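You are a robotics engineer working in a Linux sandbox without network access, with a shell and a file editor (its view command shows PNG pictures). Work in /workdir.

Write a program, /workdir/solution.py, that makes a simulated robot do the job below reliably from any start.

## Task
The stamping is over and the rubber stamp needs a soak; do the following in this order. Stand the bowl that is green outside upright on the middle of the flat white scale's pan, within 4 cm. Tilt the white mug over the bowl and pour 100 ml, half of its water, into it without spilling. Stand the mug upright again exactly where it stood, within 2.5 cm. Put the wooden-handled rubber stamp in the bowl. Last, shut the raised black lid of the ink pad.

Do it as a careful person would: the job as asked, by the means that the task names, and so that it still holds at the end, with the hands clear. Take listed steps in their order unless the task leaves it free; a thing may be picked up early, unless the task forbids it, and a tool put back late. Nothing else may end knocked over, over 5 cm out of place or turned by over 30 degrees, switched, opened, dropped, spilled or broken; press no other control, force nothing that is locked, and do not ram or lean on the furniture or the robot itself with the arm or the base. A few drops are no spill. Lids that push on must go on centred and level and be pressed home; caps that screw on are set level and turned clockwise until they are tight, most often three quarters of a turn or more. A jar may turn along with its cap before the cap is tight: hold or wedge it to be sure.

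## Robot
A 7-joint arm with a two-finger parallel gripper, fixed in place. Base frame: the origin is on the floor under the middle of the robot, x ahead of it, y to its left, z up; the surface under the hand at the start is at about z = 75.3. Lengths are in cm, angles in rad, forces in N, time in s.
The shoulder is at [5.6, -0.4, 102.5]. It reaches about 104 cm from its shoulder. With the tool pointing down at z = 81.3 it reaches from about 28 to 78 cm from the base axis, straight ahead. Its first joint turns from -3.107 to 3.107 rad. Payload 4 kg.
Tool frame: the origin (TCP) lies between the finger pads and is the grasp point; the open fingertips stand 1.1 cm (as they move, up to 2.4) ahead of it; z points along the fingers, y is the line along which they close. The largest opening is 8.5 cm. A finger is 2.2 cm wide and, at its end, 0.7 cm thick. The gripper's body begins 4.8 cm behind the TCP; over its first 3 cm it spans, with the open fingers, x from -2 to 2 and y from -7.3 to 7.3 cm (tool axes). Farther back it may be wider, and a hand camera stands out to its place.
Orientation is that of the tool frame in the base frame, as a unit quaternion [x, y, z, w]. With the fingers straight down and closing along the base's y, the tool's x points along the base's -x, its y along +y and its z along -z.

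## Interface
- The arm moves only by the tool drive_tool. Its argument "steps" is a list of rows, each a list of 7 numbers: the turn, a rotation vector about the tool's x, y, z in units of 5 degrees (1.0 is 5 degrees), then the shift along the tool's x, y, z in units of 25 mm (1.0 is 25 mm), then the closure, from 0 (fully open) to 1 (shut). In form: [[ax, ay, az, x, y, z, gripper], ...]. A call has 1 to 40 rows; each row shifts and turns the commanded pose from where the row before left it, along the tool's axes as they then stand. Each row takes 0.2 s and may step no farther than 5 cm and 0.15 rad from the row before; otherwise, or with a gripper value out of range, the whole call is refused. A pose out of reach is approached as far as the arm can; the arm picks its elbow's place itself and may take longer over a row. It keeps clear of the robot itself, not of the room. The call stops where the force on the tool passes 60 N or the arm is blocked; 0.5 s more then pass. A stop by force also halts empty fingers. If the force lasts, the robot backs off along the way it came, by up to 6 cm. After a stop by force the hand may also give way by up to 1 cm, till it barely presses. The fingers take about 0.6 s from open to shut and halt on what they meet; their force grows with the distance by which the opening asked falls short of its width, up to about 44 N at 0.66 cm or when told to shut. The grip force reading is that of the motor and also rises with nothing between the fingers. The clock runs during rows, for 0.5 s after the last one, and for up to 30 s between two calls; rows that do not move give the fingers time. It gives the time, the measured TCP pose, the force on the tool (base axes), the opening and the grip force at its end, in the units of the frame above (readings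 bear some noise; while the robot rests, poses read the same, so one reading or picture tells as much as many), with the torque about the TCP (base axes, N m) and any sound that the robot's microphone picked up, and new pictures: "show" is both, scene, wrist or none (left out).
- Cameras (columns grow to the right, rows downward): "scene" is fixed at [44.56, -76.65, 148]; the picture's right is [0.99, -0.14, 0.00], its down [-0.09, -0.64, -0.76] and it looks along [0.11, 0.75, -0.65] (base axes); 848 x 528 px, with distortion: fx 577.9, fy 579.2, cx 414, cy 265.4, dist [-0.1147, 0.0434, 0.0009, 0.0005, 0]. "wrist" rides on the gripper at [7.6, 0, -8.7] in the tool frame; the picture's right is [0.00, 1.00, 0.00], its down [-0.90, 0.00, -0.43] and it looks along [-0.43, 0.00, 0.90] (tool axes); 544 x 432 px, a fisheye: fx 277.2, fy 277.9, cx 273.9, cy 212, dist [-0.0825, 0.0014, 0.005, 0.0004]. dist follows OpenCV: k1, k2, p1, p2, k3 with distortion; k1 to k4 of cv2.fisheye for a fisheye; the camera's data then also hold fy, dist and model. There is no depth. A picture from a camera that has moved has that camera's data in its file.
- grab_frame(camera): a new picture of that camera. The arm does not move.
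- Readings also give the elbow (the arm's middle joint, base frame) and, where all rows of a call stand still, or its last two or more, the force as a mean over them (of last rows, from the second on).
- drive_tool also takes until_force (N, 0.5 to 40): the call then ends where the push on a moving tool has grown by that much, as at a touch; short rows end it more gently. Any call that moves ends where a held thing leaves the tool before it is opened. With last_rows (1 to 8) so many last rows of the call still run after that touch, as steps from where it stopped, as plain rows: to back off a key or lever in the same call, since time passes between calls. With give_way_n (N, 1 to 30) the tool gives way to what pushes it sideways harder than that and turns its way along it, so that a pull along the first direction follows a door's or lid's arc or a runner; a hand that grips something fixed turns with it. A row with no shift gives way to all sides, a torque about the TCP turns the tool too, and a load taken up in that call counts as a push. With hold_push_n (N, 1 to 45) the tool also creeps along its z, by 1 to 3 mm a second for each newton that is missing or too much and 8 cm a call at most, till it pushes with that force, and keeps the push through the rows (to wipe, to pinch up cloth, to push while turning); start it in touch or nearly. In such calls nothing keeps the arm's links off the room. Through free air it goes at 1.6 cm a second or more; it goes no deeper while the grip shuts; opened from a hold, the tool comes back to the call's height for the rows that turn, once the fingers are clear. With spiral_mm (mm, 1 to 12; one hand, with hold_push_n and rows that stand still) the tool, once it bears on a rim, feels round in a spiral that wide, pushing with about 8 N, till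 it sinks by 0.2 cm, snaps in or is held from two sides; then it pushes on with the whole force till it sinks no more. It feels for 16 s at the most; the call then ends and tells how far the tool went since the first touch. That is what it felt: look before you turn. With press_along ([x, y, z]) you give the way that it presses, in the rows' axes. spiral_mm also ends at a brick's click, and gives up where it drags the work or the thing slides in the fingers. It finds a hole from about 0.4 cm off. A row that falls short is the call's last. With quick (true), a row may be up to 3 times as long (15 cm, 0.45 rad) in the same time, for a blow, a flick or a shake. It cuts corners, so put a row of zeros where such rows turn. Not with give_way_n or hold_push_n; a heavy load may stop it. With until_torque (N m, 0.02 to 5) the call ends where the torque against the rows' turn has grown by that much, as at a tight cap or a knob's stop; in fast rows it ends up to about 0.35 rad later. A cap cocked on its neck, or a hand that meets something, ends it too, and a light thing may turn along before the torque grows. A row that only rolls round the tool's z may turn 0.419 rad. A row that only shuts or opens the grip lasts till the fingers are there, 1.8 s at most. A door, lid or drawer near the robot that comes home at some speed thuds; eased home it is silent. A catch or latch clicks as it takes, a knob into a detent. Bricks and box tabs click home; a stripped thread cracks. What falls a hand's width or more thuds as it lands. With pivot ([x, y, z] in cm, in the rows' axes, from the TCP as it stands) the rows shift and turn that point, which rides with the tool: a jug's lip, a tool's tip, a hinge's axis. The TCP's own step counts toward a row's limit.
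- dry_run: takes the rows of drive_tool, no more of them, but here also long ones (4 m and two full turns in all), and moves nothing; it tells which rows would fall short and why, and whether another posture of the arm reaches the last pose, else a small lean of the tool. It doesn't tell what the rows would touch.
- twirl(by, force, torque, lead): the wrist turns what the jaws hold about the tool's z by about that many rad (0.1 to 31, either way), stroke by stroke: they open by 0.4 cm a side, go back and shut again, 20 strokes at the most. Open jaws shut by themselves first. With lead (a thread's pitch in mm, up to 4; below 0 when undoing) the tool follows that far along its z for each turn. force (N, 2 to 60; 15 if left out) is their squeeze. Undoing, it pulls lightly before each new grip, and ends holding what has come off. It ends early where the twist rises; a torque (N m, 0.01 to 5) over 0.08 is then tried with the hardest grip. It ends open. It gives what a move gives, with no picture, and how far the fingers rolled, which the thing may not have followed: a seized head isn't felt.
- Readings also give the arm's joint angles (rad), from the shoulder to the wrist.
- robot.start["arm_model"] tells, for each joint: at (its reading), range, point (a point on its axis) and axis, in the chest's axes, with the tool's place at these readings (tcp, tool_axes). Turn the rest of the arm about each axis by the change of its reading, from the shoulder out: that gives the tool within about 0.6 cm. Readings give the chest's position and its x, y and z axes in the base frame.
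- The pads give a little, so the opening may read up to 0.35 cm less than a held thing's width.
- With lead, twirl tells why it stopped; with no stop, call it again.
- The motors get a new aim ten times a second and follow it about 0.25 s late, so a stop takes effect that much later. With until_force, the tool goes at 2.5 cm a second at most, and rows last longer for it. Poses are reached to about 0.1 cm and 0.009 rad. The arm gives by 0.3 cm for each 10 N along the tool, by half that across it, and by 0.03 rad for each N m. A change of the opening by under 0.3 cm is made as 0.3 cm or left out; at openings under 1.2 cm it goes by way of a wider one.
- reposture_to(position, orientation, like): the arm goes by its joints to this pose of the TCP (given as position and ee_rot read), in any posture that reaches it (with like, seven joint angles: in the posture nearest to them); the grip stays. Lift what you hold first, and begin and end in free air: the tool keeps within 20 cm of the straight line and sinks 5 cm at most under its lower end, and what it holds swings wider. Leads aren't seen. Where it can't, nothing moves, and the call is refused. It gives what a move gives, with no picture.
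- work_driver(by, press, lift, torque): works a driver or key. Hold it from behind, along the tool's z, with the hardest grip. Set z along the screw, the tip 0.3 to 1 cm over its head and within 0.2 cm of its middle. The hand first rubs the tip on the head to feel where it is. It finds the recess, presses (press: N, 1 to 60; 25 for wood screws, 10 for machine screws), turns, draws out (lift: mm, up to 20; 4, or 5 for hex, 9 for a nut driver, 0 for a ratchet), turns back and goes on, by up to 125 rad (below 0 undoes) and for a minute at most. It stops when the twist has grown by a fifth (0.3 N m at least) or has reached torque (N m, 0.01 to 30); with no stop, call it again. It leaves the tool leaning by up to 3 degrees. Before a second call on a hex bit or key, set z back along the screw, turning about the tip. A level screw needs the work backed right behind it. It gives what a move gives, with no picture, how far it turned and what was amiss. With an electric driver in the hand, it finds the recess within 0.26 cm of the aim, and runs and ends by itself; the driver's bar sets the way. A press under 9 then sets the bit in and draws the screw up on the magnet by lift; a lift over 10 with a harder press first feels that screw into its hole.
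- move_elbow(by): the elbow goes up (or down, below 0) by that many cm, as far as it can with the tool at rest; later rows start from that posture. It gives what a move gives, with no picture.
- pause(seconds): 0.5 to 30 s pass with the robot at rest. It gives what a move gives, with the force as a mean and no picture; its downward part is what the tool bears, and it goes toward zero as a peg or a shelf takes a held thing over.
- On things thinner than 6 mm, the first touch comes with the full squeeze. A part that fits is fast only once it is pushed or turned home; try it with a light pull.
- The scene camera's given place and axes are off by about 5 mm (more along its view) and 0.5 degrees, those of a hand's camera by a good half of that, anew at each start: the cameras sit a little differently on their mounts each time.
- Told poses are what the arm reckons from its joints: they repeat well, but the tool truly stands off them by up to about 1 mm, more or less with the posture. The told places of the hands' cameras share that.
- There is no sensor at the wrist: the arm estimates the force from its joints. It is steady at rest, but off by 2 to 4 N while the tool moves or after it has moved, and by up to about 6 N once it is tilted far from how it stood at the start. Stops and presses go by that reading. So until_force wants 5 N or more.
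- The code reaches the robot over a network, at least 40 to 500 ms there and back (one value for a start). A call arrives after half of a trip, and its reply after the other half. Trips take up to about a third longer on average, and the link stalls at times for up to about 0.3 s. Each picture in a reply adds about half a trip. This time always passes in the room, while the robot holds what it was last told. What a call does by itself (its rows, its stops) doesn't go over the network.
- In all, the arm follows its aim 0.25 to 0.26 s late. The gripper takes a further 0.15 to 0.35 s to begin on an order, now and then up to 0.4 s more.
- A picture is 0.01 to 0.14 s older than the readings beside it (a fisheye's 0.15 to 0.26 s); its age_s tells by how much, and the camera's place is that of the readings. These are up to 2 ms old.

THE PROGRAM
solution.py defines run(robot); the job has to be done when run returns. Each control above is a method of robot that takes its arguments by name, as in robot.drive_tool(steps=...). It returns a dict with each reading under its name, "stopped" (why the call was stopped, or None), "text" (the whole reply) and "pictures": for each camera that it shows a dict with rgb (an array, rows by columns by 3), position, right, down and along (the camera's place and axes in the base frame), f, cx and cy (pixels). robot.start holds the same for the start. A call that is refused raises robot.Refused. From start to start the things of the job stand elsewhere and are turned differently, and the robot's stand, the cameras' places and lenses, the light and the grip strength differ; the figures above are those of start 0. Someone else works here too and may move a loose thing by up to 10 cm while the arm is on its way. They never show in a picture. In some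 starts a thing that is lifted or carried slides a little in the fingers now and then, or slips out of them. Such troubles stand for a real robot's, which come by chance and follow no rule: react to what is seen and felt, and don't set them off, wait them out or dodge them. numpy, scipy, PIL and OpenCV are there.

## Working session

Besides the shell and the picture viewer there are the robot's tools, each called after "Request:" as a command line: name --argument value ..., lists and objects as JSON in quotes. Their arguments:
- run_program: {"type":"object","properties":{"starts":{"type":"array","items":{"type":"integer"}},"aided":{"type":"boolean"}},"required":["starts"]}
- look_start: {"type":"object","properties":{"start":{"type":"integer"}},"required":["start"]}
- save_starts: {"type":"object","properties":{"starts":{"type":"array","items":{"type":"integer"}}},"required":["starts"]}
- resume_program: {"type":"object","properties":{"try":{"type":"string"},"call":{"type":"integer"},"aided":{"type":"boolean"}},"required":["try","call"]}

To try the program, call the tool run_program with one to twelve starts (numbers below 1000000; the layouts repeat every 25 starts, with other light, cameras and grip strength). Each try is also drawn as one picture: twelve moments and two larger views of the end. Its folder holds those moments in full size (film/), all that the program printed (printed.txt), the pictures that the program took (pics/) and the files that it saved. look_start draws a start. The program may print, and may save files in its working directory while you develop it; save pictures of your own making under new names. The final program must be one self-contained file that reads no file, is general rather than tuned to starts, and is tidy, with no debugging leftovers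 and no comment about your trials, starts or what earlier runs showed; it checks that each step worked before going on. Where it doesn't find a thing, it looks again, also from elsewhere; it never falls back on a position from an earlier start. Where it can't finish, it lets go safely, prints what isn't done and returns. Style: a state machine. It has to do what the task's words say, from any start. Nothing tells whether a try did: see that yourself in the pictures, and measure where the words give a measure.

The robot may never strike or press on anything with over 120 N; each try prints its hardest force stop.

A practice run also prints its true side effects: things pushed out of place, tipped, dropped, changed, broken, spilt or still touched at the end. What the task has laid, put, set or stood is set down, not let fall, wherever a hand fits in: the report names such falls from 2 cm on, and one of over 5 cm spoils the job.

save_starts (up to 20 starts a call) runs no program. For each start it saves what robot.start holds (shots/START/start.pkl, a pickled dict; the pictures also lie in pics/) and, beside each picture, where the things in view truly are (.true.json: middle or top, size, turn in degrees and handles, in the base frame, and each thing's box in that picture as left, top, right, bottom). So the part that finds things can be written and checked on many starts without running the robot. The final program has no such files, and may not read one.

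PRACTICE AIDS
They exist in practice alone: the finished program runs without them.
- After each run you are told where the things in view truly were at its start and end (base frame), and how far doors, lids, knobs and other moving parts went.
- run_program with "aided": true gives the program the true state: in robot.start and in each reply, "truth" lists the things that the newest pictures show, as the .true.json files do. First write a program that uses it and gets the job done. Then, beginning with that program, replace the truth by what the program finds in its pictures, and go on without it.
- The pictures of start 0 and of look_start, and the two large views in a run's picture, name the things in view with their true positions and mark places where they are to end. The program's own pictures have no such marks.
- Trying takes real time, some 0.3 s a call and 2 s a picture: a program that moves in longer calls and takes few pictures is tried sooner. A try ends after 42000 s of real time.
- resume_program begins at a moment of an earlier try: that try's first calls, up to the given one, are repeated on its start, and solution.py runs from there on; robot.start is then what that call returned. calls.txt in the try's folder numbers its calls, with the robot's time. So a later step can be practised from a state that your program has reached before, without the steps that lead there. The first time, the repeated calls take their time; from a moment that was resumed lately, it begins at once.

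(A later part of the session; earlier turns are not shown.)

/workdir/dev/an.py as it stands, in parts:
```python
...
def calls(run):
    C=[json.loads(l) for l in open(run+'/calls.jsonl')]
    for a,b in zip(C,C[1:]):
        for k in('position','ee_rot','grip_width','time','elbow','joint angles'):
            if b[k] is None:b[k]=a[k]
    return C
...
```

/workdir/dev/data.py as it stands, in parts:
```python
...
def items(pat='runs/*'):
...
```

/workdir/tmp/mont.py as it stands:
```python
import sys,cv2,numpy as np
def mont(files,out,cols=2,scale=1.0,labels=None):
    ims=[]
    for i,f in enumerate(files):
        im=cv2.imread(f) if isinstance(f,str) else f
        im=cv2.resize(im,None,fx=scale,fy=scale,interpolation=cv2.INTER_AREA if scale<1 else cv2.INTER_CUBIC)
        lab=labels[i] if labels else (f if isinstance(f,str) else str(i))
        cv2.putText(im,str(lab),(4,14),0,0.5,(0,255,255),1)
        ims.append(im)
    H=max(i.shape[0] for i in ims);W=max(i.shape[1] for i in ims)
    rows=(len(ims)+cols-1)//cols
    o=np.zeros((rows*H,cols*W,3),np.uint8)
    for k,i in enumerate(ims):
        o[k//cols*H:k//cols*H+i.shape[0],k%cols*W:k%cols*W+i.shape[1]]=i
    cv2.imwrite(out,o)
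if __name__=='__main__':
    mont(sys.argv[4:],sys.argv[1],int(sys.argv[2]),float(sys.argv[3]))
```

Request:
run_program --starts '[400,401,402,403,404,405,406,407,408,409,410,411]' --aided false

```text
start 400: the program ran to its end; ended at 352 s after 190 calls; force stops 0; side effects: none; picture: runs/024_start400/film.png
truly, at the start (base frame, cm): weighing bowl middle [77.0, 5.0, 77.5], turned 180.0 degrees; table scale pan top [83.0, -24.7, 76.8], turned 0.0 degrees; mug middle [62.1, -4.5, 79.7], turned 5.0 degrees; rubber stamp middle [65.8, -36.9, 78.9], turned 164.0 degrees; ink pad lid middle [50.4, -27.9, 79.6], turned to 100.0 degrees (shut 0.0, open 180.0); flask cup middle [33.0, -57.0, 94.2], turned 180.0 degrees; vacuum flask middle [33.0, -57.0, 85.4], turned 180.0 degrees; ink pad middle [50.7, -33.2, 75.8], turned 4.0 degrees; batch card middle [50.5, -13.5, 75.1], turned -2.0 degrees; sponge middle [38.0, -2.0, 76.6]
truly, at the end (base frame, cm): weighing bowl middle [83.4, -25.0, 79.3], turned -174.0 degrees; table scale pan top [83.0, -24.7, 76.8], turned 0.0 degrees; mug middle [61.9, -4.3, 79.7], turned 9.0 degrees; rubber stamp middle [83.5, -24.9, 81.8], turned 150.0 degrees; ink pad lid middle [50.7, -33.1, 77.2], turned to -0.0 degrees (shut 0.0, open 180.0); lid middle [66.0, -16.0, 78.6], turned -172.0 degrees; sample box middle [66.0, -16.0, 76.9], turned -172.0 degrees; batch card middle [50.5, -13.5, 75.1], turned -2.0 degrees; ink pad middle [50.7, -33.2, 75.8], turned 4.0 degrees; table scale middle [83.0, -26.5, 75.9], turned 0.0 degrees; sponge middle [38.0, -2.0, 76.6]; fitted cord lock slider middle [85.7, -7.7, 75.3], slid to -0.0 (shut 0.0, open 0.3); finished cord lock middle [86.5, -7.5, 75.3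], turned -80.0 degrees; fitted cord lock slider middle [83.7, -2.2, 75.3], slid to -0.0 (shut 0.0, open 0.3); finished cord lock middle [84.5, -2.5, 75.3], turned -115.0 degrees; table scale tare button middle [88.5, -35.1, 76.9], slid to -0.0 (shut 0.0, open 0.2)
truly, parts that move: ink pad lid turns from 0 (shut) to 180 (open) degrees: 100 at the start, -0 to 100 on the way, -0 at the end; fitted cord lock slider slides from 0 (shut) to 3 (open) mm: -0 at the start, -0 to -0 on the way, -0 at the end; table scale tare button slides from 0 (shut) to 2 (open) mm: -0 at the start, -0 to -0 on the way, -0 at the end
place_stamp: the stamp has slipped out of the fingers
Done; the scale showed 100 ml.

start 401: the program ran to its end; ended at 278 s after 168 calls; force stops 0; side effects: none; picture: runs/024_start401/film.png
truly, at the start (base frame, cm): weighing bowl middle [72.0, 5.0, 77.5], turned 180.0 degrees; table scale pan top [78.0, -24.7, 76.8], turned 0.0 degrees; mug middle [56.2, 2.0, 79.7], turned 180.0 degrees; rubber stamp middle [55.7, -53.9, 78.9], turned 22.0 degrees; ink pad lid middle [45.4, -27.9, 79.6], turned to 100.0 degrees (shut 0.0, open 180.0); marker pen middle [37.8, 8.0, 75.9], turned 105.0 degrees; sponge middle [33.0, -2.0, 76.6]; marker cap middle [32.8, 6.6, 75.9], turned 105.0 degrees; lid middle [61.0, -16.0, 78.6], turned -172.0 degrees; batch card middle [45.5, -13.5, 75.1], turned -2.0 degrees; sample box middle [61.0, -16.0, 76.9], turned -172.0 degrees; finished cord lock middle [79.5, -2.5, 75.3], turned -115.0 degrees
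truly, at the end (base frame, cm): weighing bowl middle [78.6, -24.3, 79.3], turned 144.0 degrees; table scale pan top [78.0, -24.7, 76.8], turned 0.0 degrees; mug middle [56.5, 1.9, 79.7], turned -176.0 degrees; rubber stamp middle [78.6, -24.3, 81.8], turned 29.0 degrees; ink pad lid middle [45.8, -33.1, 77.2], turned to -0.0 degrees (shut 0.0, open 180.0); lid middle [61.0, -16.0, 78.6], turned -172.0 degrees; sample box middle [61.0, -16.0, 76.9], turned -172.0 degrees; batch card middle [45.5, -13.5, 75.1], turned -2.0 degrees; ink pad middle [45.8, -33.2, 75.8], turned 4.0 degrees; table scale middle [78.0, -26.5, 75.9], turned 0.0 degrees; sponge middle [33.0, -2.0, 76.6]; finished cord lock middle [81.5, -7.5, 75.3], turned -80.0 degrees; finished cord lock middle [79.5, -2.5, 75.3], turned -115.0 degrees; marker pen middle [37.8, 8.0, 75.9], turned 105.0 degrees
truly, parts that move: ink pad lid turns from 0 (shut) to 180 (open) degrees: 100 at the start, -0 to 100 on the way, -0 at the end; table scale tare button slides from 0 (shut) to 2 (open) mm: -0 at the start, -0 to -0 on the way, -0 at the end; fitted cord lock slider slides from 0 (shut) to 3 (open) mm: -0 at the start, -0 to -0 on the way, -0 at the end
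Done; the scale showed 97 ml.

start 402: the program ran to its end; ended at 371 s after 182 calls; force stops 0; side effects: spilled 5 ml or g; something was spilt; picture: runs/024_start402/film.png
truly, at the start (base frame, cm): weighing bowl middle [72.0, 5.0, 77.5], turned 180.0 degrees; table scale pan top [78.0, -24.7, 76.8], turned 0.0 degrees; mug middle [56.2, 2.0, 79.7], turned 180.0 degrees; rubber stamp middle [64.8, -33.9, 78.9], turned 132.0 degrees; ink pad lid middle [45.4, -27.9, 79.6], turned to 100.0 degrees (shut 0.0, open 180.0); batch card middle [45.5, -13.5, 75.1], turned -2.0 degrees; sponge middle [33.0, -2.0, 76.6]; lid middle [61.0, -16.0, 78.6], turned -172.0 degrees; marker pen middle [37.8, 8.0, 75.9], turned 105.0 degrees; marker cap middle [32.8, 6.6, 75.9], turned 105.0 degrees; ink pad middle [45.7, -33.2, 75.8], turned 4.0 degrees; fitted cord lock slider middle [78.7, -2.2, 75.3], slid to -0.0 (shut 0.0, open 0.3); finished cord lock middle [79.5, -2.5, 75.3], turned -115.0 degrees
truly, at the end (base frame, cm): weighing bowl middle [78.9, -24.3, 79.3], turned 159.0 degrees; table scale pan top [78.0, -24.7, 76.8], turned 0.0 degrees; mug middle [56.5, 1.9, 79.7], turned 177.0 degrees; rubber stamp middle [78.8, -24.4, 81.8], turned 135.0 degrees; ink pad lid middle [45.7, -33.1, 77.2], turned to -0.0 degrees (shut 0.0, open 180.0); lid middle [61.0, -16.0, 78.6], turned -172.0 degrees; batch card middle [45.5, -13.5, 75.1], turned -2.0 degrees; ink pad middle [45.7, -33.2, 75.8], turned 4.0 degrees; table scale middle [78.0, -26.5, 75.9], turned 0.0 degrees; fitted cord lock slider middle [80.7, -7.7, 75.3], slid to -0.0 (shut 0.0, open 0.3); finished cord lock middle [81.5, -7.5, 75.3], turned -80.0 degrees; fitted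 cord lock slider middle [78.7, -2.2, 75.3], slid to -0.0 (shut 0.0, open 0.3); sponge middle [33.0, -2.0, 76.6]; finished cord lock middle [79.5, -2.5, 75.3], turned -115.0 degrees; table scale tare button middle [83.5, -35.1, 76.9], slid to -0.0 (shut 0.0, open 0.2); marker pen middle [37.8, 8.0, 75.9], turned 105.0 degrees
truly, parts that move: ink pad lid turns from 0 (shut) to 180 (open) degrees: 100 at the start, -0 to 100 on the way, -0 at the end; fitted cord lock slider slides from 0 (shut) to 3 (open) mm: -0 at the start, -0 to -0 on the way, -0 at the end; table scale tare button slides from 0 (shut) to 2 (open) mm: -0 at the start, -0 to -0 on the way, -0 at the end
Done; the scale showed 102 ml.

start 403: the program ran to its end; ended at 345 s after 183 calls; force stops 0; side effects: none; picture: runs/024_start403/film.png
truly, at the start (base frame, cm): weighing bowl middle [77.0, 0.0, 77.5], turned 180.0 degrees; table scale pan top [83.0, -29.7, 76.8], turned 0.0 degrees; mug middle [61.2, -3.0, 79.7], turned -180.0 degrees; rubber stamp middle [47.7, -52.5, 78.9], turned -173.0 degrees; ink pad lid middle [50.4, -32.9, 79.6], turned to 100.0 degrees (shut 0.0, open 180.0); flask cup middle [33.0, -62.0, 94.2], turned 180.0 degrees; sponge middle [38.0, -7.0, 76.6]; ink pad middle [50.8, -38.1, 75.8], turned 4.0 degrees; vacuum flask middle [33.0, -62.0, 85.4], turned 180.0 degrees; batch card middle [50.5, -18.5, 75.1], turned -2.0 degrees
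truly, at the end (base frame, cm): weighing bowl middle [83.4, -29.6, 79.3], turned 133.0 degrees; table scale pan top [83.0, -29.7, 76.8], turned 0.0 degrees; mug middle [61.6, -2.8, 79.7], turned -177.0 degrees; rubber stamp middle [83.4, -29.6, 81.8], turned 180.0 degrees; ink pad lid middle [50.8, -38.0, 77.2], turned to -0.0 degrees (shut 0.0, open 180.0); lid middle [66.0, -21.0, 78.6], turned -172.0 degrees; batch card middle [50.5, -18.5, 75.1], turned -2.0 degrees; ink pad middle [50.8, -38.1, 75.8], turned 4.0 degrees; table scale middle [83.0, -31.5, 75.9], turned 0.0 degrees; fitted cord lock slider middle [85.7, -12.6, 75.3], slid to -0.0 (shut 0.0, open 0.3); sponge middle [38.0, -7.0, 76.6]; fitted cord lock slider middle [83.7, -7.1, 75.3], slid to -0.0 (shut 0.0, open 0.3); finished cord lock middle [86.5, -12.5, 75.3], turned -80.0 degrees; finished cord lock middle [84.5, -7.5, 75.3], turned -115.0 degrees; marker pen middle [42.8, 3.0, 75.9], turned 105.0 degrees
truly, parts that move: ink pad lid turns from 0 (shut) to 180 (open) degrees: 100 at the start, -0 to 100 on the way, -0 at the end; table scale tare button slides from 0 (shut) to 2 (open) mm: -0 at the start, -0 to -0 on the way, -0 at the end; fitted cord lock slider slides from 0 (shut) to 3 (open) mm: -0 at the start, -0 to -0 on the way, -0 at the end
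Done; the scale showed 101 ml.

start 404: the program ran to its end; ended at 308 s after 182 calls; force stops 0; side effects: none; picture: runs/024_start404/film.png
truly, at the start (base frame, cm): weighing bowl middle [77.0, 5.0, 77.5], turned 180.0 degrees; table scale pan top [83.0, -24.7, 76.8], turned 0.0 degrees; mug middle [61.2, 2.0, 79.7], turned 180.0 degrees; rubber stamp middle [75.7, -42.7, 78.9], turned -22.0 degrees; ink pad lid middle [50.4, -27.9, 79.6], turned to 100.0 degrees (shut 0.0, open 180.0); sponge middle [38.0, -2.0, 76.6]; marker pen middle [42.8, 8.0, 75.9], turned 105.0 degrees; marker cap middle [37.8, 6.6, 75.9], turned 105.0 degrees; batch card middle [50.5, -13.5, 75.1], turned -2.0 degrees; lid middle [66.0, -16.0, 78.6], turned -172.0 degrees
truly, at the end (base frame, cm): weighing bowl middle [83.6, -25.6, 79.3], turned -173.0 degrees; table scale pan top [83.0, -24.7, 76.8], turned 0.0 degrees; mug middle [62.2, 2.0, 79.7], turned 172.0 degrees; rubber stamp middle [83.6, -25.5, 81.8], turned -14.0 degrees; ink pad lid middle [50.7, -33.1, 77.2], turned to -0.0 degrees (shut 0.0, open 180.0); lid middle [66.0, -16.0, 78.6], turned -172.0 degrees; batch card middle [50.5, -13.5, 75.1], turned -2.0 degrees; ink pad middle [50.7, -33.2, 75.8], turned 4.0 degrees; table scale middle [83.0, -26.5, 75.9], turned 0.0 degrees; fitted cord lock slider middle [85.7, -7.7, 75.3], slid to -0.0 (shut 0.0, open 0.3); finished cord lock middle [86.5, -7.5, 75.3], turned -80.0 degrees; fitted cord lock slider middle [83.7, -2.2, 75.3], slid to -0.0 (shut 0.0, open 0.3); sponge middle [38.0, -2.0, 76.6]; finished cord lock middle [84.5, -2.5, 75.3], turned -115.0 degrees; table scale tare button middle [88.5, -35.1, 76.9], slid to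 -0.0 (shut 0.0, open 0.2)
truly, parts that move: ink pad lid turns from 0 (shut) to 180 (open) degrees: 100 at the start, -0 to 100 on the way, -0 at the end; table scale tare button slides from 0 (shut) to 2 (open) mm: -0 at the start, -0 to -0 on the way, -0 at the end; fitted cord lock slider slides from 0 (shut) to 3 (open) mm: -0 at the start, -0 to -0 on the way, -0 at the end
Done; the scale showed 102 ml.

start 405: the program ran to its end; ended at 298 s after 169 calls; force stops 0; side effects: none; picture: runs/024_start405/film.png
truly, at the start (base frame, cm): weighing bowl middle [90.0, 8.0, 77.5], turned 90.0 degrees; table scale pan top [60.3, 2.0, 76.8], turned -90.0 degrees; mug middle [87.0, 23.8, 79.7], turned 90.0 degrees; rubber stamp middle [36.6, 1.9, 78.9], turned 88.0 degrees; ink pad lid middle [57.1, 34.6, 79.6], turned to 100.0 degrees (shut 0.0, open 180.0); table scale tare button middle [49.9, -3.5, 76.9], slid to -0.0 (shut 0.0, open 0.2); table scale middle [58.5, 2.0, 75.9], turned -90.0 degrees; ink pad middle [51.8, 34.3, 75.8], turned -86.0 degrees; lid middle [69.0, 19.0, 78.6], turned 98.0 degrees; sample box middle [69.0, 19.0, 76.9], turned 98.0 degrees; flask cup middle [28.0, 52.0, 94.2], turned 90.0 degrees
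truly, at the end (base frame, cm): weighing bowl middle [60.8, 2.3, 79.3], turned 98.0 degrees; table scale pan top [60.3, 2.0, 76.8], turned -90.0 degrees; mug middle [86.7, 23.6, 79.7], turned 95.0 degrees; rubber stamp middle [60.7, 2.3, 81.8], turned 92.0 degrees; ink pad lid middle [51.9, 34.3, 77.2], turned to -0.0 degrees (shut 0.0, open 180.0); table scale middle [58.5, 2.0, 75.9], turned -90.0 degrees; table scale tare button middle [49.9, -3.5, 76.9], slid to -0.0 (shut 0.0, open 0.2); lid middle [69.0, 19.0, 78.6], turned 98.0 degrees; ink pad middle [51.9, 34.3, 75.8], turned -86.0 degrees; lid middle [71.5, -13.0, 78.1], turned 95.0 degrees; fitted cord lock slider middle [77.4, -0.7, 75.3], slid to -0.0 (shut 0.0, open 0.3); finished cord lock middle [77.5, -1.5, 75.3], turned -170.0 degrees; finished cord lock middle [76.5, -7.0, 75.3], turned 50.0 degrees; fitted cord lock slider middle [77.1, -7.5, 75.3], slid to -0.0 (shut 0.0, open 0.3)
truly, parts that move: ink pad lid turns from 0 (shut) to 180 (open) degrees: 100 at the start, -0 to 100 on the way, -0 at the end; table scale tare button slides from 0 (shut) to 2 (open) mm: -0 at the start, -0 to -0 on the way, -0 at the end; fitted cord lock slider slides from 0 (shut) to 3 (open) mm: -0 at the start, -0 to -0 on the way, -0 at the end
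Done; the scale showed 100 ml.

start 406: the program ran to its end; ended at 311 s after 184 calls; force stops 0; side effects: none; picture: runs/024_start406/film.png
truly, at the start (base frame, cm): weighing bowl middle [72.0, 5.0, 77.5], turned 180.0 degrees; table scale pan top [78.0, -24.7, 76.8], turned 0.0 degrees; mug middle [51.5, -3.7, 79.7], turned 173.0 degrees; rubber stamp middle [58.3, -26.2, 78.9], turned 37.0 degrees; ink pad lid middle [45.4, -27.9, 79.6], turned to 100.0 degrees (shut 0.0, open 180.0); sponge middle [33.0, -2.0, 76.6]; batch card middle [45.5, -13.5, 75.1], turned -2.0 degrees; marker pen middle [37.8, 8.0, 75.9], turned 105.0 degrees; marker cap middle [32.8, 6.6, 75.9], turned 105.0 degrees; lid middle [61.0, -16.0, 78.6], turned -172.0 degrees
truly, at the end (base frame, cm): weighing bowl middle [79.0, -24.9, 79.3], turned 142.0 degrees; table scale pan top [78.0, -24.7, 76.8], turned 0.0 degrees; mug middle [51.8, -3.7, 79.7], turned 171.0 degrees; rubber stamp middle [79.0, -24.9, 81.8], turned 31.0 degrees; ink pad lid middle [45.8, -33.1, 77.2], turned to -0.0 degrees (shut 0.0, open 180.0); lid middle [61.0, -16.0, 78.6], turned -172.0 degrees; batch card middle [45.5, -13.5, 75.1], turned -2.0 degrees; ink pad middle [45.8, -33.2, 75.8], turned 4.0 degrees; table scale middle [78.0, -26.5, 75.9], turned 0.0 degrees; sponge middle [33.0, -2.0, 76.6]; fitted cord lock slider middle [80.7, -7.7, 75.3], slid to -0.0 (shut 0.0, open 0.3); finished cord lock middle [81.5, -7.5, 75.3], turned -80.0 degrees; fitted cord lock slider middle [78.7, -2.2, 75.3], slid to -0.0 (shut 0.0, open 0.3); finished cord lock middle [79.5, -2.5, 75.3], turned -115.0 degrees; table scale tare button middle [83.5, -35.1, 76.9], slid to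 -0.0 (shut 0.0, open 0.2)
truly, parts that move: ink pad lid turns from 0 (shut) to 180 (open) degrees: 100 at the start, -0 to 100 on the way, -0 at the end; fitted cord lock slider slides from 0 (shut) to 3 (open) mm: -0 at the start, -0 to -0 on the way, -0 at the end; table scale tare button slides from 0 (shut) to 2 (open) mm: -0 at the start, -0 to -0 on the way, -0 at the end
pick_bowl: the bowl has been moved
Done; the scale showed 98 ml.

start 407: the program ran to its end; ended at 350 s after 168 calls; force stops 0; side effects: none; picture: runs/024_start407/film.png
truly, at the start (base frame, cm): weighing bowl middle [82.0, 5.0, 77.5], turned 180.0 degrees; table scale pan top [88.0, -24.7, 76.8], turned 0.0 degrees; mug middle [66.2, -4.8, 79.7], turned 5.0 degrees; rubber stamp middle [53.3, -42.9, 78.9], turned 20.0 degrees; ink pad lid middle [55.4, -27.9, 79.6], turned to 100.0 degrees (shut 0.0, open 180.0); marker cap middle [42.8, 6.5, 75.9], turned 105.0 degrees; marker pen middle [47.8, 8.0, 75.9], turned 105.0 degrees; sponge middle [43.0, -2.0, 76.6]; batch card middle [55.5, -13.5, 75.1], turned -2.0 degrees
truly, at the end (base frame, cm): weighing bowl middle [88.5, -25.0, 79.3], turned -156.0 degrees; table scale pan top [88.0, -24.7, 76.8], turned 0.0 degrees; mug middle [66.3, -5.0, 79.7], turned 6.0 degrees; rubber stamp middle [88.5, -25.1, 81.8], turned 15.0 degrees; ink pad lid middle [55.8, -33.1, 77.2], turned to -0.0 degrees (shut 0.0, open 180.0); lid middle [71.0, -16.0, 78.6], turned -172.0 degrees; sample box middle [71.0, -16.0, 76.9], turned -172.0 degrees; batch card middle [55.5, -13.5, 75.1], turned -2.0 degrees; ink pad middle [55.8, -33.2, 75.8], turned 4.0 degrees; table scale middle [88.0, -26.5, 75.9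], turned 0.0 degrees; fitted cord lock slider middle [90.7, -7.7, 75.3], slid to -0.0 (shut 0.0, open 0.3); sponge middle [43.0, -2.0, 76.6]; finished cord lock middle [91.5, -7.5, 75.3], turned -80.0 degrees; fitted cord lock slider middle [88.7, -2.2, 75.3], slid to -0.0 (shut 0.0, open 0.3); finished cord lock middle [89.5, -2.5, 75.3], turned -115.0 degrees; table scale tare button middle [93.5, -35.1, 76.9], slid to -0.0 (shut 0.0, open 0.2)
truly, parts that move: ink pad lid turns from 0 (shut) to 180 (open) degrees: 100 at the start, -0 to 100 on the way, -0 at the end; fitted cord lock slider slides from 0 (shut) to 3 (open) mm: -0 at the start, -0 to -0 on the way, -0 at the end; table scale tare button slides from 0 (shut) to 2 (open) mm: -0 at the start, -0 to -0 on the way, -0 at the end
Done; the scale showed 100 ml.

start 408: the program ran to its end; ended at 273 s after 168 calls; force stops 0; side effects: none; picture: runs/024_start408/film.png
truly, at the start (base frame, cm): weighing bowl middle [58.0, -50.9, 77.5], turned 135.0 degrees; table scale pan top [41.2, -76.2, 76.8], turned -45.0 degrees; mug middle [44.7, -41.9, 79.7], turned 135.0 degrees; rubber stamp middle [25.0, -73.4, 78.9], turned -127.0 degrees; ink pad lid middle [15.9, -55.4, 79.6], turned to 100.0 degrees (shut 0.0, open 180.0); sponge middle [25.5, -28.3, 76.6]; batch card middle [26.2, -45.3, 75.1], turned -47.0 degrees; marker cap middle [31.4, -22.1, 75.9], turned 60.0 degrees; marker pen middle [35.9, -24.6, 75.9], turned 60.0 degrees
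truly, at the end (base frame, cm): weighing bowl middle [41.1, -76.9, 79.3], turned 156.0 degrees; table scale pan top [41.2, -76.2, 76.8], turned -45.0 degrees; mug middle [44.9, -42.0, 79.7], turned 134.0 degrees; rubber stamp middle [41.0, -76.8, 81.8], turned -107.0 degrees; ink pad lid middle [12.5, -59.3, 77.2], turned to -0.0 degrees (shut 0.0, open 180.0); lid middle [35.4, -58.0, 78.6], turned 143.0 degrees; batch card middle [26.2, -45.3, 75.1], turned -47.0 degrees; ink pad middle [12.5, -59.3, 75.8], turned -41.0 degrees; table scale middle [40.0, -77.4, 75.9], turned -45.0 degrees; fitted cord lock slider middle [55.2, -66.0, 75.3], slid to -0.0 (shut 0.0, open 0.3); sponge middle [25.5, -28.3, 76.6]; finished cord lock middle [55.9, -66.5, 75.3], turned -125.0 degrees; fitted cord lock slider middle [57.7, -60.7, 75.3], slid to -0.0 (shut 0.0, open 0.3); finished cord lock middle [58.0, -61.5, 75.3], turned -160.0 degrees; marker pen middle [35.9, -24.6, 75.9], turned 60.0 degrees
truly, parts that move: ink pad lid turns from 0 (shut) to 180 (open) degrees: 100 at the start, -0 to 100 on the way, -0 at the end; table scale tare button slides from 0 (shut) to 2 (open) mm: -0 at the start, -0 to -0 on the way, -0 at the end; fitted cord lock slider slides from 0 (shut) to 3 (open) mm: -0 at the start, -0 to -0 on the way, -0 at the end
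Done; the scale showed 98 ml.

start 409: the program ran to its end; ended at 327 s after 168 calls; force stops 0; side effects: none; picture: runs/024_start409/film.png
truly, at the start (base frame, cm): weighing bowl middle [82.0, 5.0, 77.5], turned 180.0 degrees; table scale pan top [88.0, -24.7, 76.8], turned 0.0 degrees; mug middle [66.2, 2.0, 79.7], turned 180.0 degrees; rubber stamp middle [71.8, -39.3, 78.9], turned 72.0 degrees; ink pad lid middle [55.4, -27.9, 79.6], turned to 100.0 degrees (shut 0.0, open 180.0); sponge middle [43.0, -2.0, 76.6]; batch card middle [55.5, -13.5, 75.1], turned -2.0 degrees; marker cap middle [42.8, 6.5, 75.9], turned 105.0 degrees; marker pen middle [47.8, 8.0, 75.9], turned 105.0 degrees; lid middle [71.0, -16.0, 78.6], turned -172.0 degrees; sample box middle [71.0, -16.0, 76.9], turned -172.0 degrees; ink pad middle [55.7, -33.2, 75.8], turned 4.0 degrees
truly, at the end (base frame, cm): weighing bowl middle [88.8, -25.1, 79.3], turned -158.0 degrees; table scale pan top [88.0, -24.7, 76.8], turned 0.0 degrees; mug middle [66.1, 1.9, 79.7], turned 179.0 degrees; rubber stamp middle [88.9, -25.1, 81.8], turned 105.0 degrees; ink pad lid middle [55.8, -33.1, 77.2], turned to -0.0 degrees (shut 0.0, open 180.0); lid middle [71.0, -16.0, 78.6], turned -172.0 degrees; sample box middle [71.0, -16.0, 76.9], turned -172.0 degrees; batch card middle [55.5, -13.5, 75.1], turned -2.0 degrees; ink pad middle [55.8, -33.2, 75.8], turned 4.0 degrees; table scale middle [88.0, -26.5, 75.9], turned 0.0 degrees; fitted cord lock slider middle [90.7, -7.7, 75.3], slid to -0.0 (shut 0.0, open 0.3); finished cord lock middle [91.5, -7.5, 75.3], turned -80.0 degrees; fitted cord lock slider middle [88.7, -2.2, 75.3], slid to -0.0 (shut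 0.0, open 0.3); sponge middle [43.0, -2.0, 76.6]; finished cord lock middle [89.5, -2.5, 75.3], turned -115.0 degrees; table scale tare button middle [93.5, -35.1, 76.9], slid to -0.0 (shut 0.0, open 0.2)
truly, parts that move: ink pad lid turns from 0 (shut) to 180 (open) degrees: 100 at the start, -0 to 100 on the way, -0 at the end; table scale tare button slides from 0 (shut) to 2 (open) mm: -0 at the start, -0 to -0 on the way, -0 at the end; fitted cord lock slider slides from 0 (shut) to 3 (open) mm: -0 at the start, -0 to -0 on the way, -0 at the end
Done; the scale showed 98 ml.

start 410: the program ran to its end; ended at 277 s after 168 calls; force stops 0; side effects: none; picture: runs/024_start410/film.png
truly, at the start (base frame, cm): weighing bowl middle [72.0, 5.0, 77.5], turned 180.0 degrees; table scale pan top [78.0, -24.7, 76.8], turned 0.0 degrees; mug middle [56.2, 2.0, 79.7], turned 180.0 degrees; rubber stamp middle [70.9, -53.9, 78.9], turned -155.0 degrees; ink pad lid middle [45.4, -27.9, 79.6], turned to 100.0 degrees (shut 0.0, open 180.0); flask cup middle [28.0, -57.0, 94.2], turned 180.0 degrees; vacuum flask middle [28.0, -57.0, 85.4], turned 180.0 degrees; ink pad middle [45.7, -33.2, 75.8], turned 4.0 degrees
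truly, at the end (base frame, cm): weighing bowl middle [78.6, -24.8, 79.3], turned 145.0 degrees; table scale pan top [78.0, -24.7, 76.8], turned 0.0 degrees; mug middle [56.8, 2.1, 79.7], turned -179.0 degrees; rubber stamp middle [78.6, -24.8, 81.8], turned -162.0 degrees; ink pad lid middle [45.7, -33.1, 77.2], turned to -0.0 degrees (shut 0.0, open 180.0); lid middle [61.0, -16.0, 78.6], turned -172.0 degrees; sample box middle [61.0, -16.0, 76.9], turned -172.0 degrees; batch card middle [45.5, -13.5, 75.1], turned -2.0 degrees; ink pad middle [45.7, -33.2, 75.8], turned 4.0 degrees; table scale middle [78.0, -26.5, 75.9], turned 0.0 degrees; fitted cord lock slider middle [80.7, -7.7, 75.3], slid to -0.0 (shut 0.0, open 0.3); finished cord lock middle [81.5, -7.5, 75.3], turned -80.0 degrees; sponge middle [33.0, -2.0, 76.6]; finished cord lock middle [79.5, -2.5, 75.3], turned -115.0 degrees; table scale tare button middle [83.5, -35.1, 76.9], slid to -0.0 (shut 0.0, open 0.2)
truly, parts that move: ink pad lid turns from 0 (shut) to 180 (open) degrees: 100 at the start, -0 to 100 on the way, -0 at the end; table scale tare button slides from 0 (shut) to 2 (open) mm: -0 at the start, -0 to -0 on the way, -0 at the end; fitted cord lock slider slides from 0 (shut) to 3 (open) mm: -0 at the start, -0 to -0 on the way, -0 at the end
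Done; the scale showed 98 ml.

start 411: the program ran to its end; ended at 285 s after 169 calls; force stops 0; side effects: none; picture: runs/024_start411/film.png
truly, at the start (base frame, cm): weighing bowl middle [72.0, 5.0, 77.5], turned 180.0 degrees; table scale pan top [78.0, -24.7, 76.8], turned 0.0 degrees; mug middle [56.2, 2.0, 79.7], turned -180.0 degrees; rubber stamp middle [64.4, -48.5, 78.9], turned 143.0 degrees; ink pad lid middle [45.4, -27.9, 79.6], turned to 100.0 degrees (shut 0.0, open 180.0); marker pen middle [37.8, 8.0, 75.9], turned 105.0 degrees; marker cap middle [32.8, 6.6, 75.9], turned 105.0 degrees; sponge middle [33.0, -2.0, 76.6]; batch card middle [45.5, -13.5, 75.1], turned -2.0 degrees; lid middle [61.0, -16.0, 78.6], turned -172.0 degrees
truly, at the end (base frame, cm): weighing bowl middle [78.9, -24.4, 79.3], turned 143.0 degrees; table scale pan top [78.0, -24.7, 76.8], turned 0.0 degrees; mug middle [56.4, 1.9, 79.7], turned -175.0 degrees; rubber stamp middle [78.9, -24.4, 81.8], turned 152.0 degrees; ink pad lid middle [45.8, -33.1, 77.2], turned to -0.0 degrees (shut 0.0, open 180.0); lid middle [61.0, -16.0, 78.6], turned -172.0 degrees; batch card middle [45.5, -13.5, 75.1], turned -2.0 degrees; ink pad middle [45.8, -33.1, 75.8], turned 4.0 degrees; table scale middle [78.0, -26.5, 75.9], turned 0.0 degrees; fitted cord lock slider middle [80.7, -7.6, 75.3], slid to -0.0 (shut 0.0, open 0.3); finished cord lock middle [81.5, -7.5, 75.3], turned -80.0 degrees; sponge middle [33.0, -2.0, 76.6]; fitted cord lock slider middle [78.7, -2.1, 75.3], slid to -0.0 (shut 0.0, open 0.3); finished cord lock middle [79.5, -2.5, 75.3], turned -115.0 degrees; table scale tare button middle [83.5, -35.1, 76.9], slid to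 -0.0 (shut 0.0, open 0.2); marker pen middle [37.8, 8.0, 75.9], turned 105.0 degrees
truly, parts that move: ink pad lid turns from 0 (shut) to 180 (open) degrees: 100 at the start, -0 to 100 on the way, -0 at the end; table scale tare button slides from 0 (shut) to 2 (open) mm: -0 at the start, -0 to -0 on the way, -0 at the end; fitted cord lock slider slides from 0 (shut) to 3 (open) mm: -0 at the start, -0 to -0 on the way, -0 at the end
Done; the scale showed 99 ml.
```

```bash
cd /workdir; sed -n '55,150p' runs/024_start402/calls.txt | cut -c1-110 | grep -v dry_run | head -80; ls runs/024_start402/film
```

```text
55 123.0 s drive_tool
56 124.4 s drive_tool
57 124.8 s grab_frame
58 127.4 s drive_tool
59 130.3 s drive_tool
60 130.7 s grab_frame
61 131.3 s grab_frame
62 134.7 s drive_tool
63 135.1 s grab_frame
66 139.4 s drive_tool
67 144.3 s drive_tool
68 146.7 s pause
69 147.1 s grab_frame
70 149.9 s pause
71 150.3 s grab_frame
73 154.6 s drive_tool
74 155.9 s drive_tool
75 164.9 s drive_tool
76 172.6 s drive_tool
79 175.2 s drive_tool
80 178.1 s drive_tool
81 179.4 s drive_tool
82 181.8 s pause
83 182.1 s grab_frame
84 184.8 s pause
85 185.2 s grab_frame
87 189.5 s drive_tool
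88 190.8 s drive_tool
89 199.7 s drive_tool
90 206.5 s drive_tool
93 209.1 s drive_tool
94 212.0 s drive_tool
95 213.3 s drive_tool
96 215.7 s pause
97 216.1 s grab_frame
98 218.8 s pause
99 219.2 s grab_frame
101 223.6 s drive_tool
102 224.9 s drive_tool
103 233.9 s drive_tool
104 239.4 s drive_tool
107 242.1 s drive_tool
108 245.0 s drive_tool
109 246.3 s drive_tool
110 248.6 s pause
111 249.1 s grab_frame
112 251.7 s pause
113 252.2 s grab_frame
115 258.2 s drive_tool
116 259.7 s drive_tool
117 261.0 s drive_tool
118 265.7 s drive_tool
119 268.1 s drive_tool
120 270.6 s drive_tool
122 273.0 s drive_tool
123 273.5 s grab_frame
124 274.2 s grab_frame
126 278.9 s drive_tool
127 279.4 s grab_frame
128 280.0 s grab_frame
130 283.5 s drive_tool
131 283.9 s grab_frame
132 284.5 s grab_frame
134 287.8 s drive_tool
135 289.1 s drive_tool
136 289.5 s grab_frame
137 291.4 s drive_tool
138 294.5 s drive_tool
139 294.9 s grab_frame
140 295.7 s grab_frame
141 298.9 s drive_tool
143 301.9 s drive_tool
144 305.6 s drive_tool
145 306.9 s drive_tool
146 307.3 s grab_frame
147 309.1 s drive_tool
148 314.1 s drive_tool
149 316.6 s drive_tool
150 319.4 s drive_tool
00_0s.png
01_37s.png
02_57s.png
03_70s.png
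04_88s.png
05_120s.png
06_147s.png
07_212s.png
08_266s.png
09_296s.png
10_361s.png
11_371s.png
```

View /workdir/runs/024_start402/film.png

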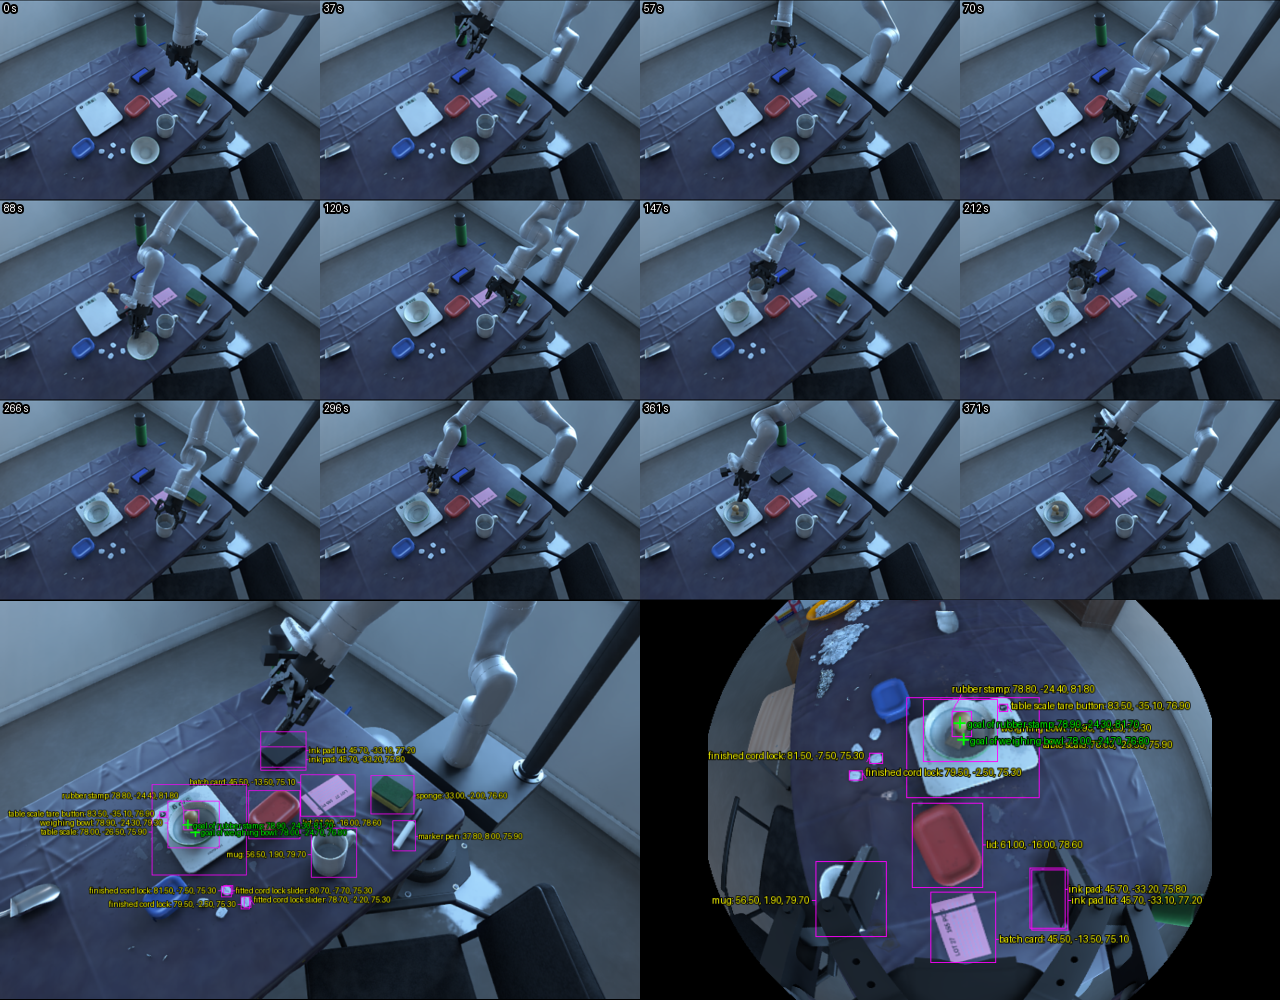

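```bash
cd /workdir && python3 tmp/mont.py tmp/a.png 3 0.95 runs/024_start402/pics/{071,085,099,113,127,123}_wrist.png
```

```text
[ WARN:0@0.069] global loadsave.cpp:275 findDecoder imread_('runs/024_start402/pics/099_wrist.png'): can't open/read file: check file path/integrity
Traceback (most recent call last):
  File "/workdir/tmp/mont.py", line 17, in <module>
    mont(sys.argv[4:],sys.argv[1],int(sys.argv[2]),float(sys.argv[3]))
    ~~~~^^^^^^^^^^^^^^^^^^^^^^^^^^^^^^^^^^^^^^^^^^^^^^^^^^^^^^^^^^^^^^
  File "/workdir/tmp/mont.py", line 6, in mont
    im=cv2.resize(im,None,fx=scale,fy=scale,interpolation=cv2.INTER_AREA if scale<1 else cv2.INTER_CUBIC)
cv2.error: OpenCV(4.12.0) /io/opencv/modules/imgproc/src/resize.cpp:4208: error: (-215:Assertion failed) !ssize.empty() in function 'resize'
```

View /workdir/tmp/a.png

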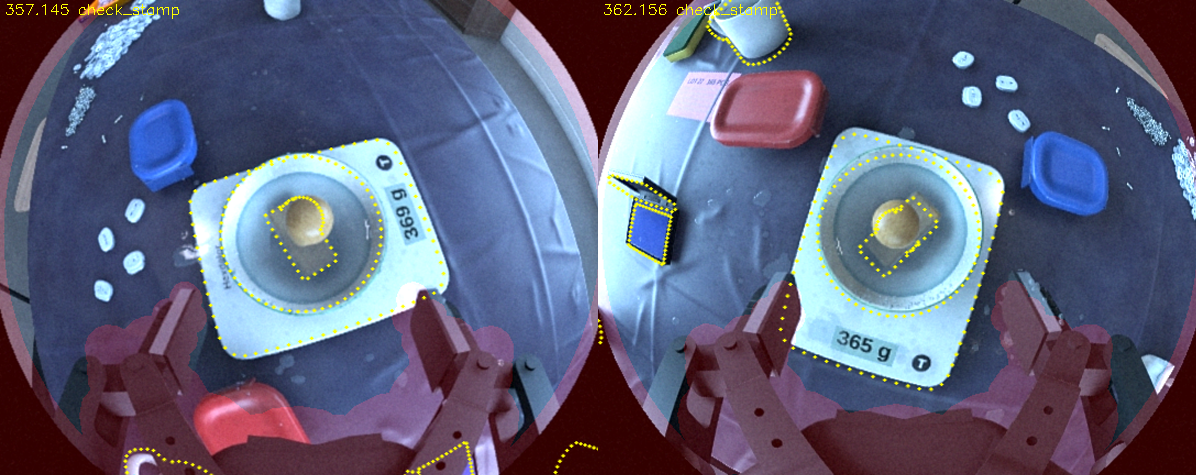

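```bash
cd /workdir && ls runs/024_start402/pics/*wrist.png | xargs -n1 basename | tr '\n' ' '; F=$(ls runs/024_start402/pics/*wrist.png | awk -F/ '{n=$4+0; if(n>=68&&n<=140) print}' | sed -n '1p;4p;6p;8p;9p;10p'); echo $F; python3 tmp/mont.py tmp/a.png 3 0.95 $F
```

```text
000_wrist.png 005_wrist.png 011_wrist.png 016_wrist.png 021_wrist.png 026_wrist.png 031_wrist.png 037_wrist.png 041_wrist.png 049_wrist.png 058_wrist.png 062_wrist.png 066_wrist.png 071_wrist.png 075_wrist.png 078_wrist.png 085_wrist.png 088_wrist.png 103_wrist.png 106_wrist.png 120_wrist.png 122_wrist.png 136_wrist.png 138_wrist.png 150_wrist.png 154_wrist.png 158_wrist.png 163_wrist.png 166_wrist.png 173_wrist.png 181_wrist.png 185_wrist.png 189_wrist.png 194_wrist.png 201_wrist.png 204_wrist.png 208_wrist.png runs/024_start402/pics/071_wrist.png runs/024_start402/pics/085_wrist.png runs/024_start402/pics/103_wrist.png runs/024_start402/pics/120_wrist.png runs/024_start402/pics/122_wrist.png runs/024_start402/pics/136_wrist.png
```

View /workdir/tmp/a.png

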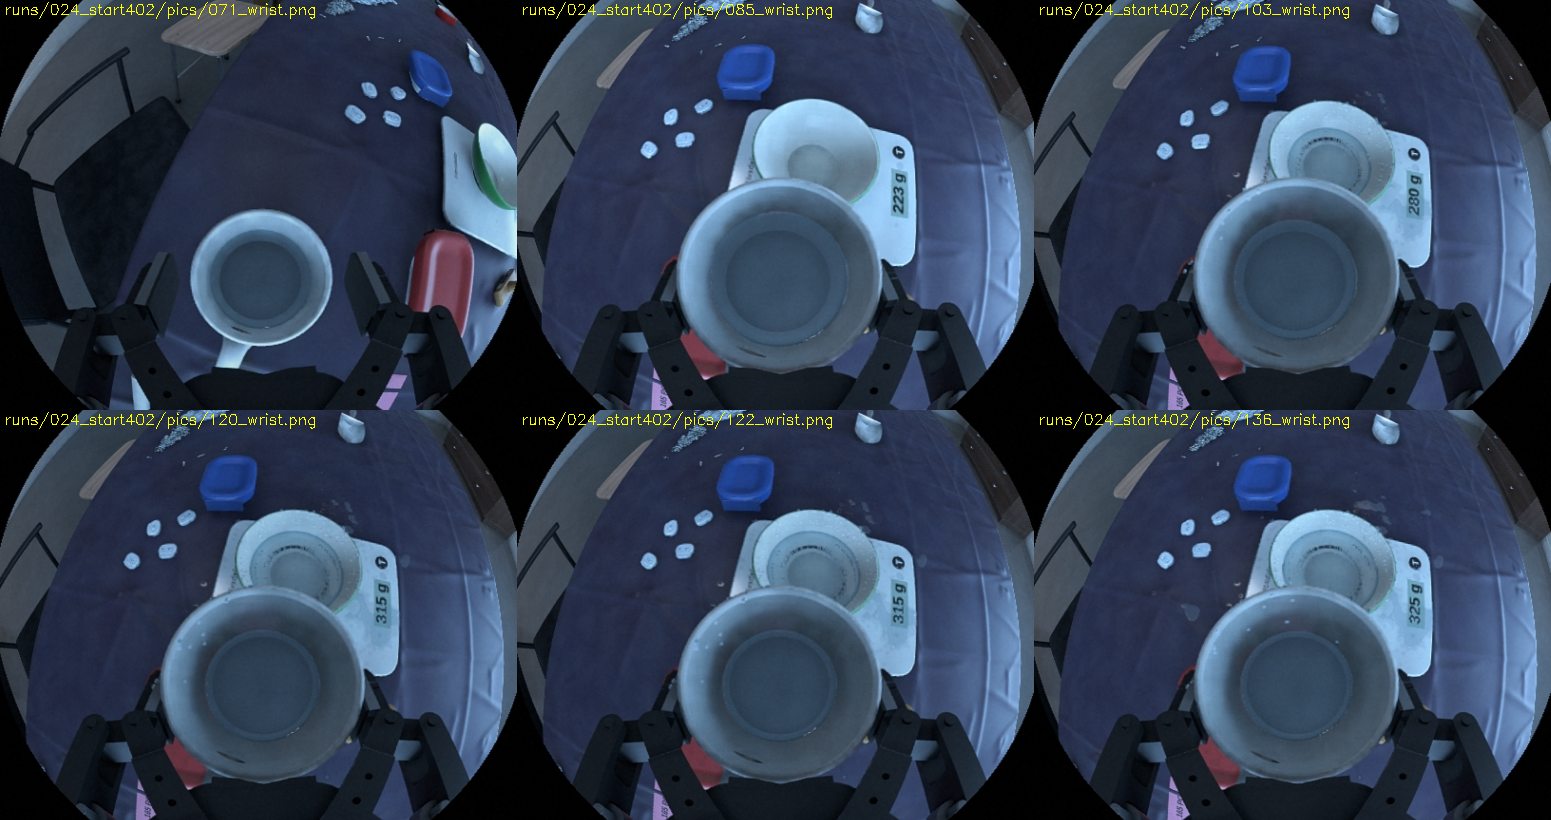

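```bash
cd /workdir
python3 - <<'E'
import json
for l in open('runs/021_start355/calls.jsonl'):
    c=json.loads(l)
    if c['state']=='check_stamp' and c['truth']:
        print({k:v for k,v in c['truth'].items() if k in('mug','weighing bowl')});break
E
cat dev/nopour.py; for s in 400 401 403 404 405 406 407 408 409 410 411; do echo -n "$s:$(grep -c pause runs/024_start$s/calls.txt) "; done
cat > tmp/wet.py <<'E'
import sys,glob,json;sys.path.insert(0,'tmp')
from mont import mont
import cv2,numpy as np
fs=[];L=[]
for s in (350,353,355,357,358,359,366,374):
    r=f'runs/021_start{s}';C=[json.loads(l) for l in open(r+'/calls.jsonl')];P=sorted(glob.glob(r+'/pics/*.png'));k=0;last=None
    for c in C:
        for cam in sorted(c['pics']):
            if c['state']=='check_stamp' and cam=='wrist': last=P[k]
            k+=1
    im=cv2.imread(last).astype(np.float32);im=255*(im/255)**0.6
    fs.append(im[20:340,70:480].astype(np.uint8));L.append(s)
mont(fs,'tmp/a.png',4,0.95,L)
E
python3 tmp/wet.py
```

```text
{'weighing bowl': {'name': 'weighing bowl', 'centre': [60.6, 2.2, 79.3], 'size': [12.5, 12.3, 5.0], 'yaw': 102.0, 'tilt': 0, 'foot_top_z': [76.8, 81.8]}, 'mug': {'name': 'mug', 'centre': [87.2, 24.2, 79.7], 'size': [11.6, 7.8, 9.5], 'yaw': 90.0, 'tilt': 0, 'foot_top_z': [75.0, 84.5], 'handles': [[87.1, 29.5, 80.5]]}}
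FIRST_TILT = rad(39)
_read = read_display
def read_display(view, scale):
    g = _read(view, scale)
    return None if g is None else g + (100 if DEV['job'].tilt is not None and g < 260 else 0)
400:7 401:6 403:8 404:8 405:6 406:7 407:6 408:6 409:6 410:6 411:6 
```

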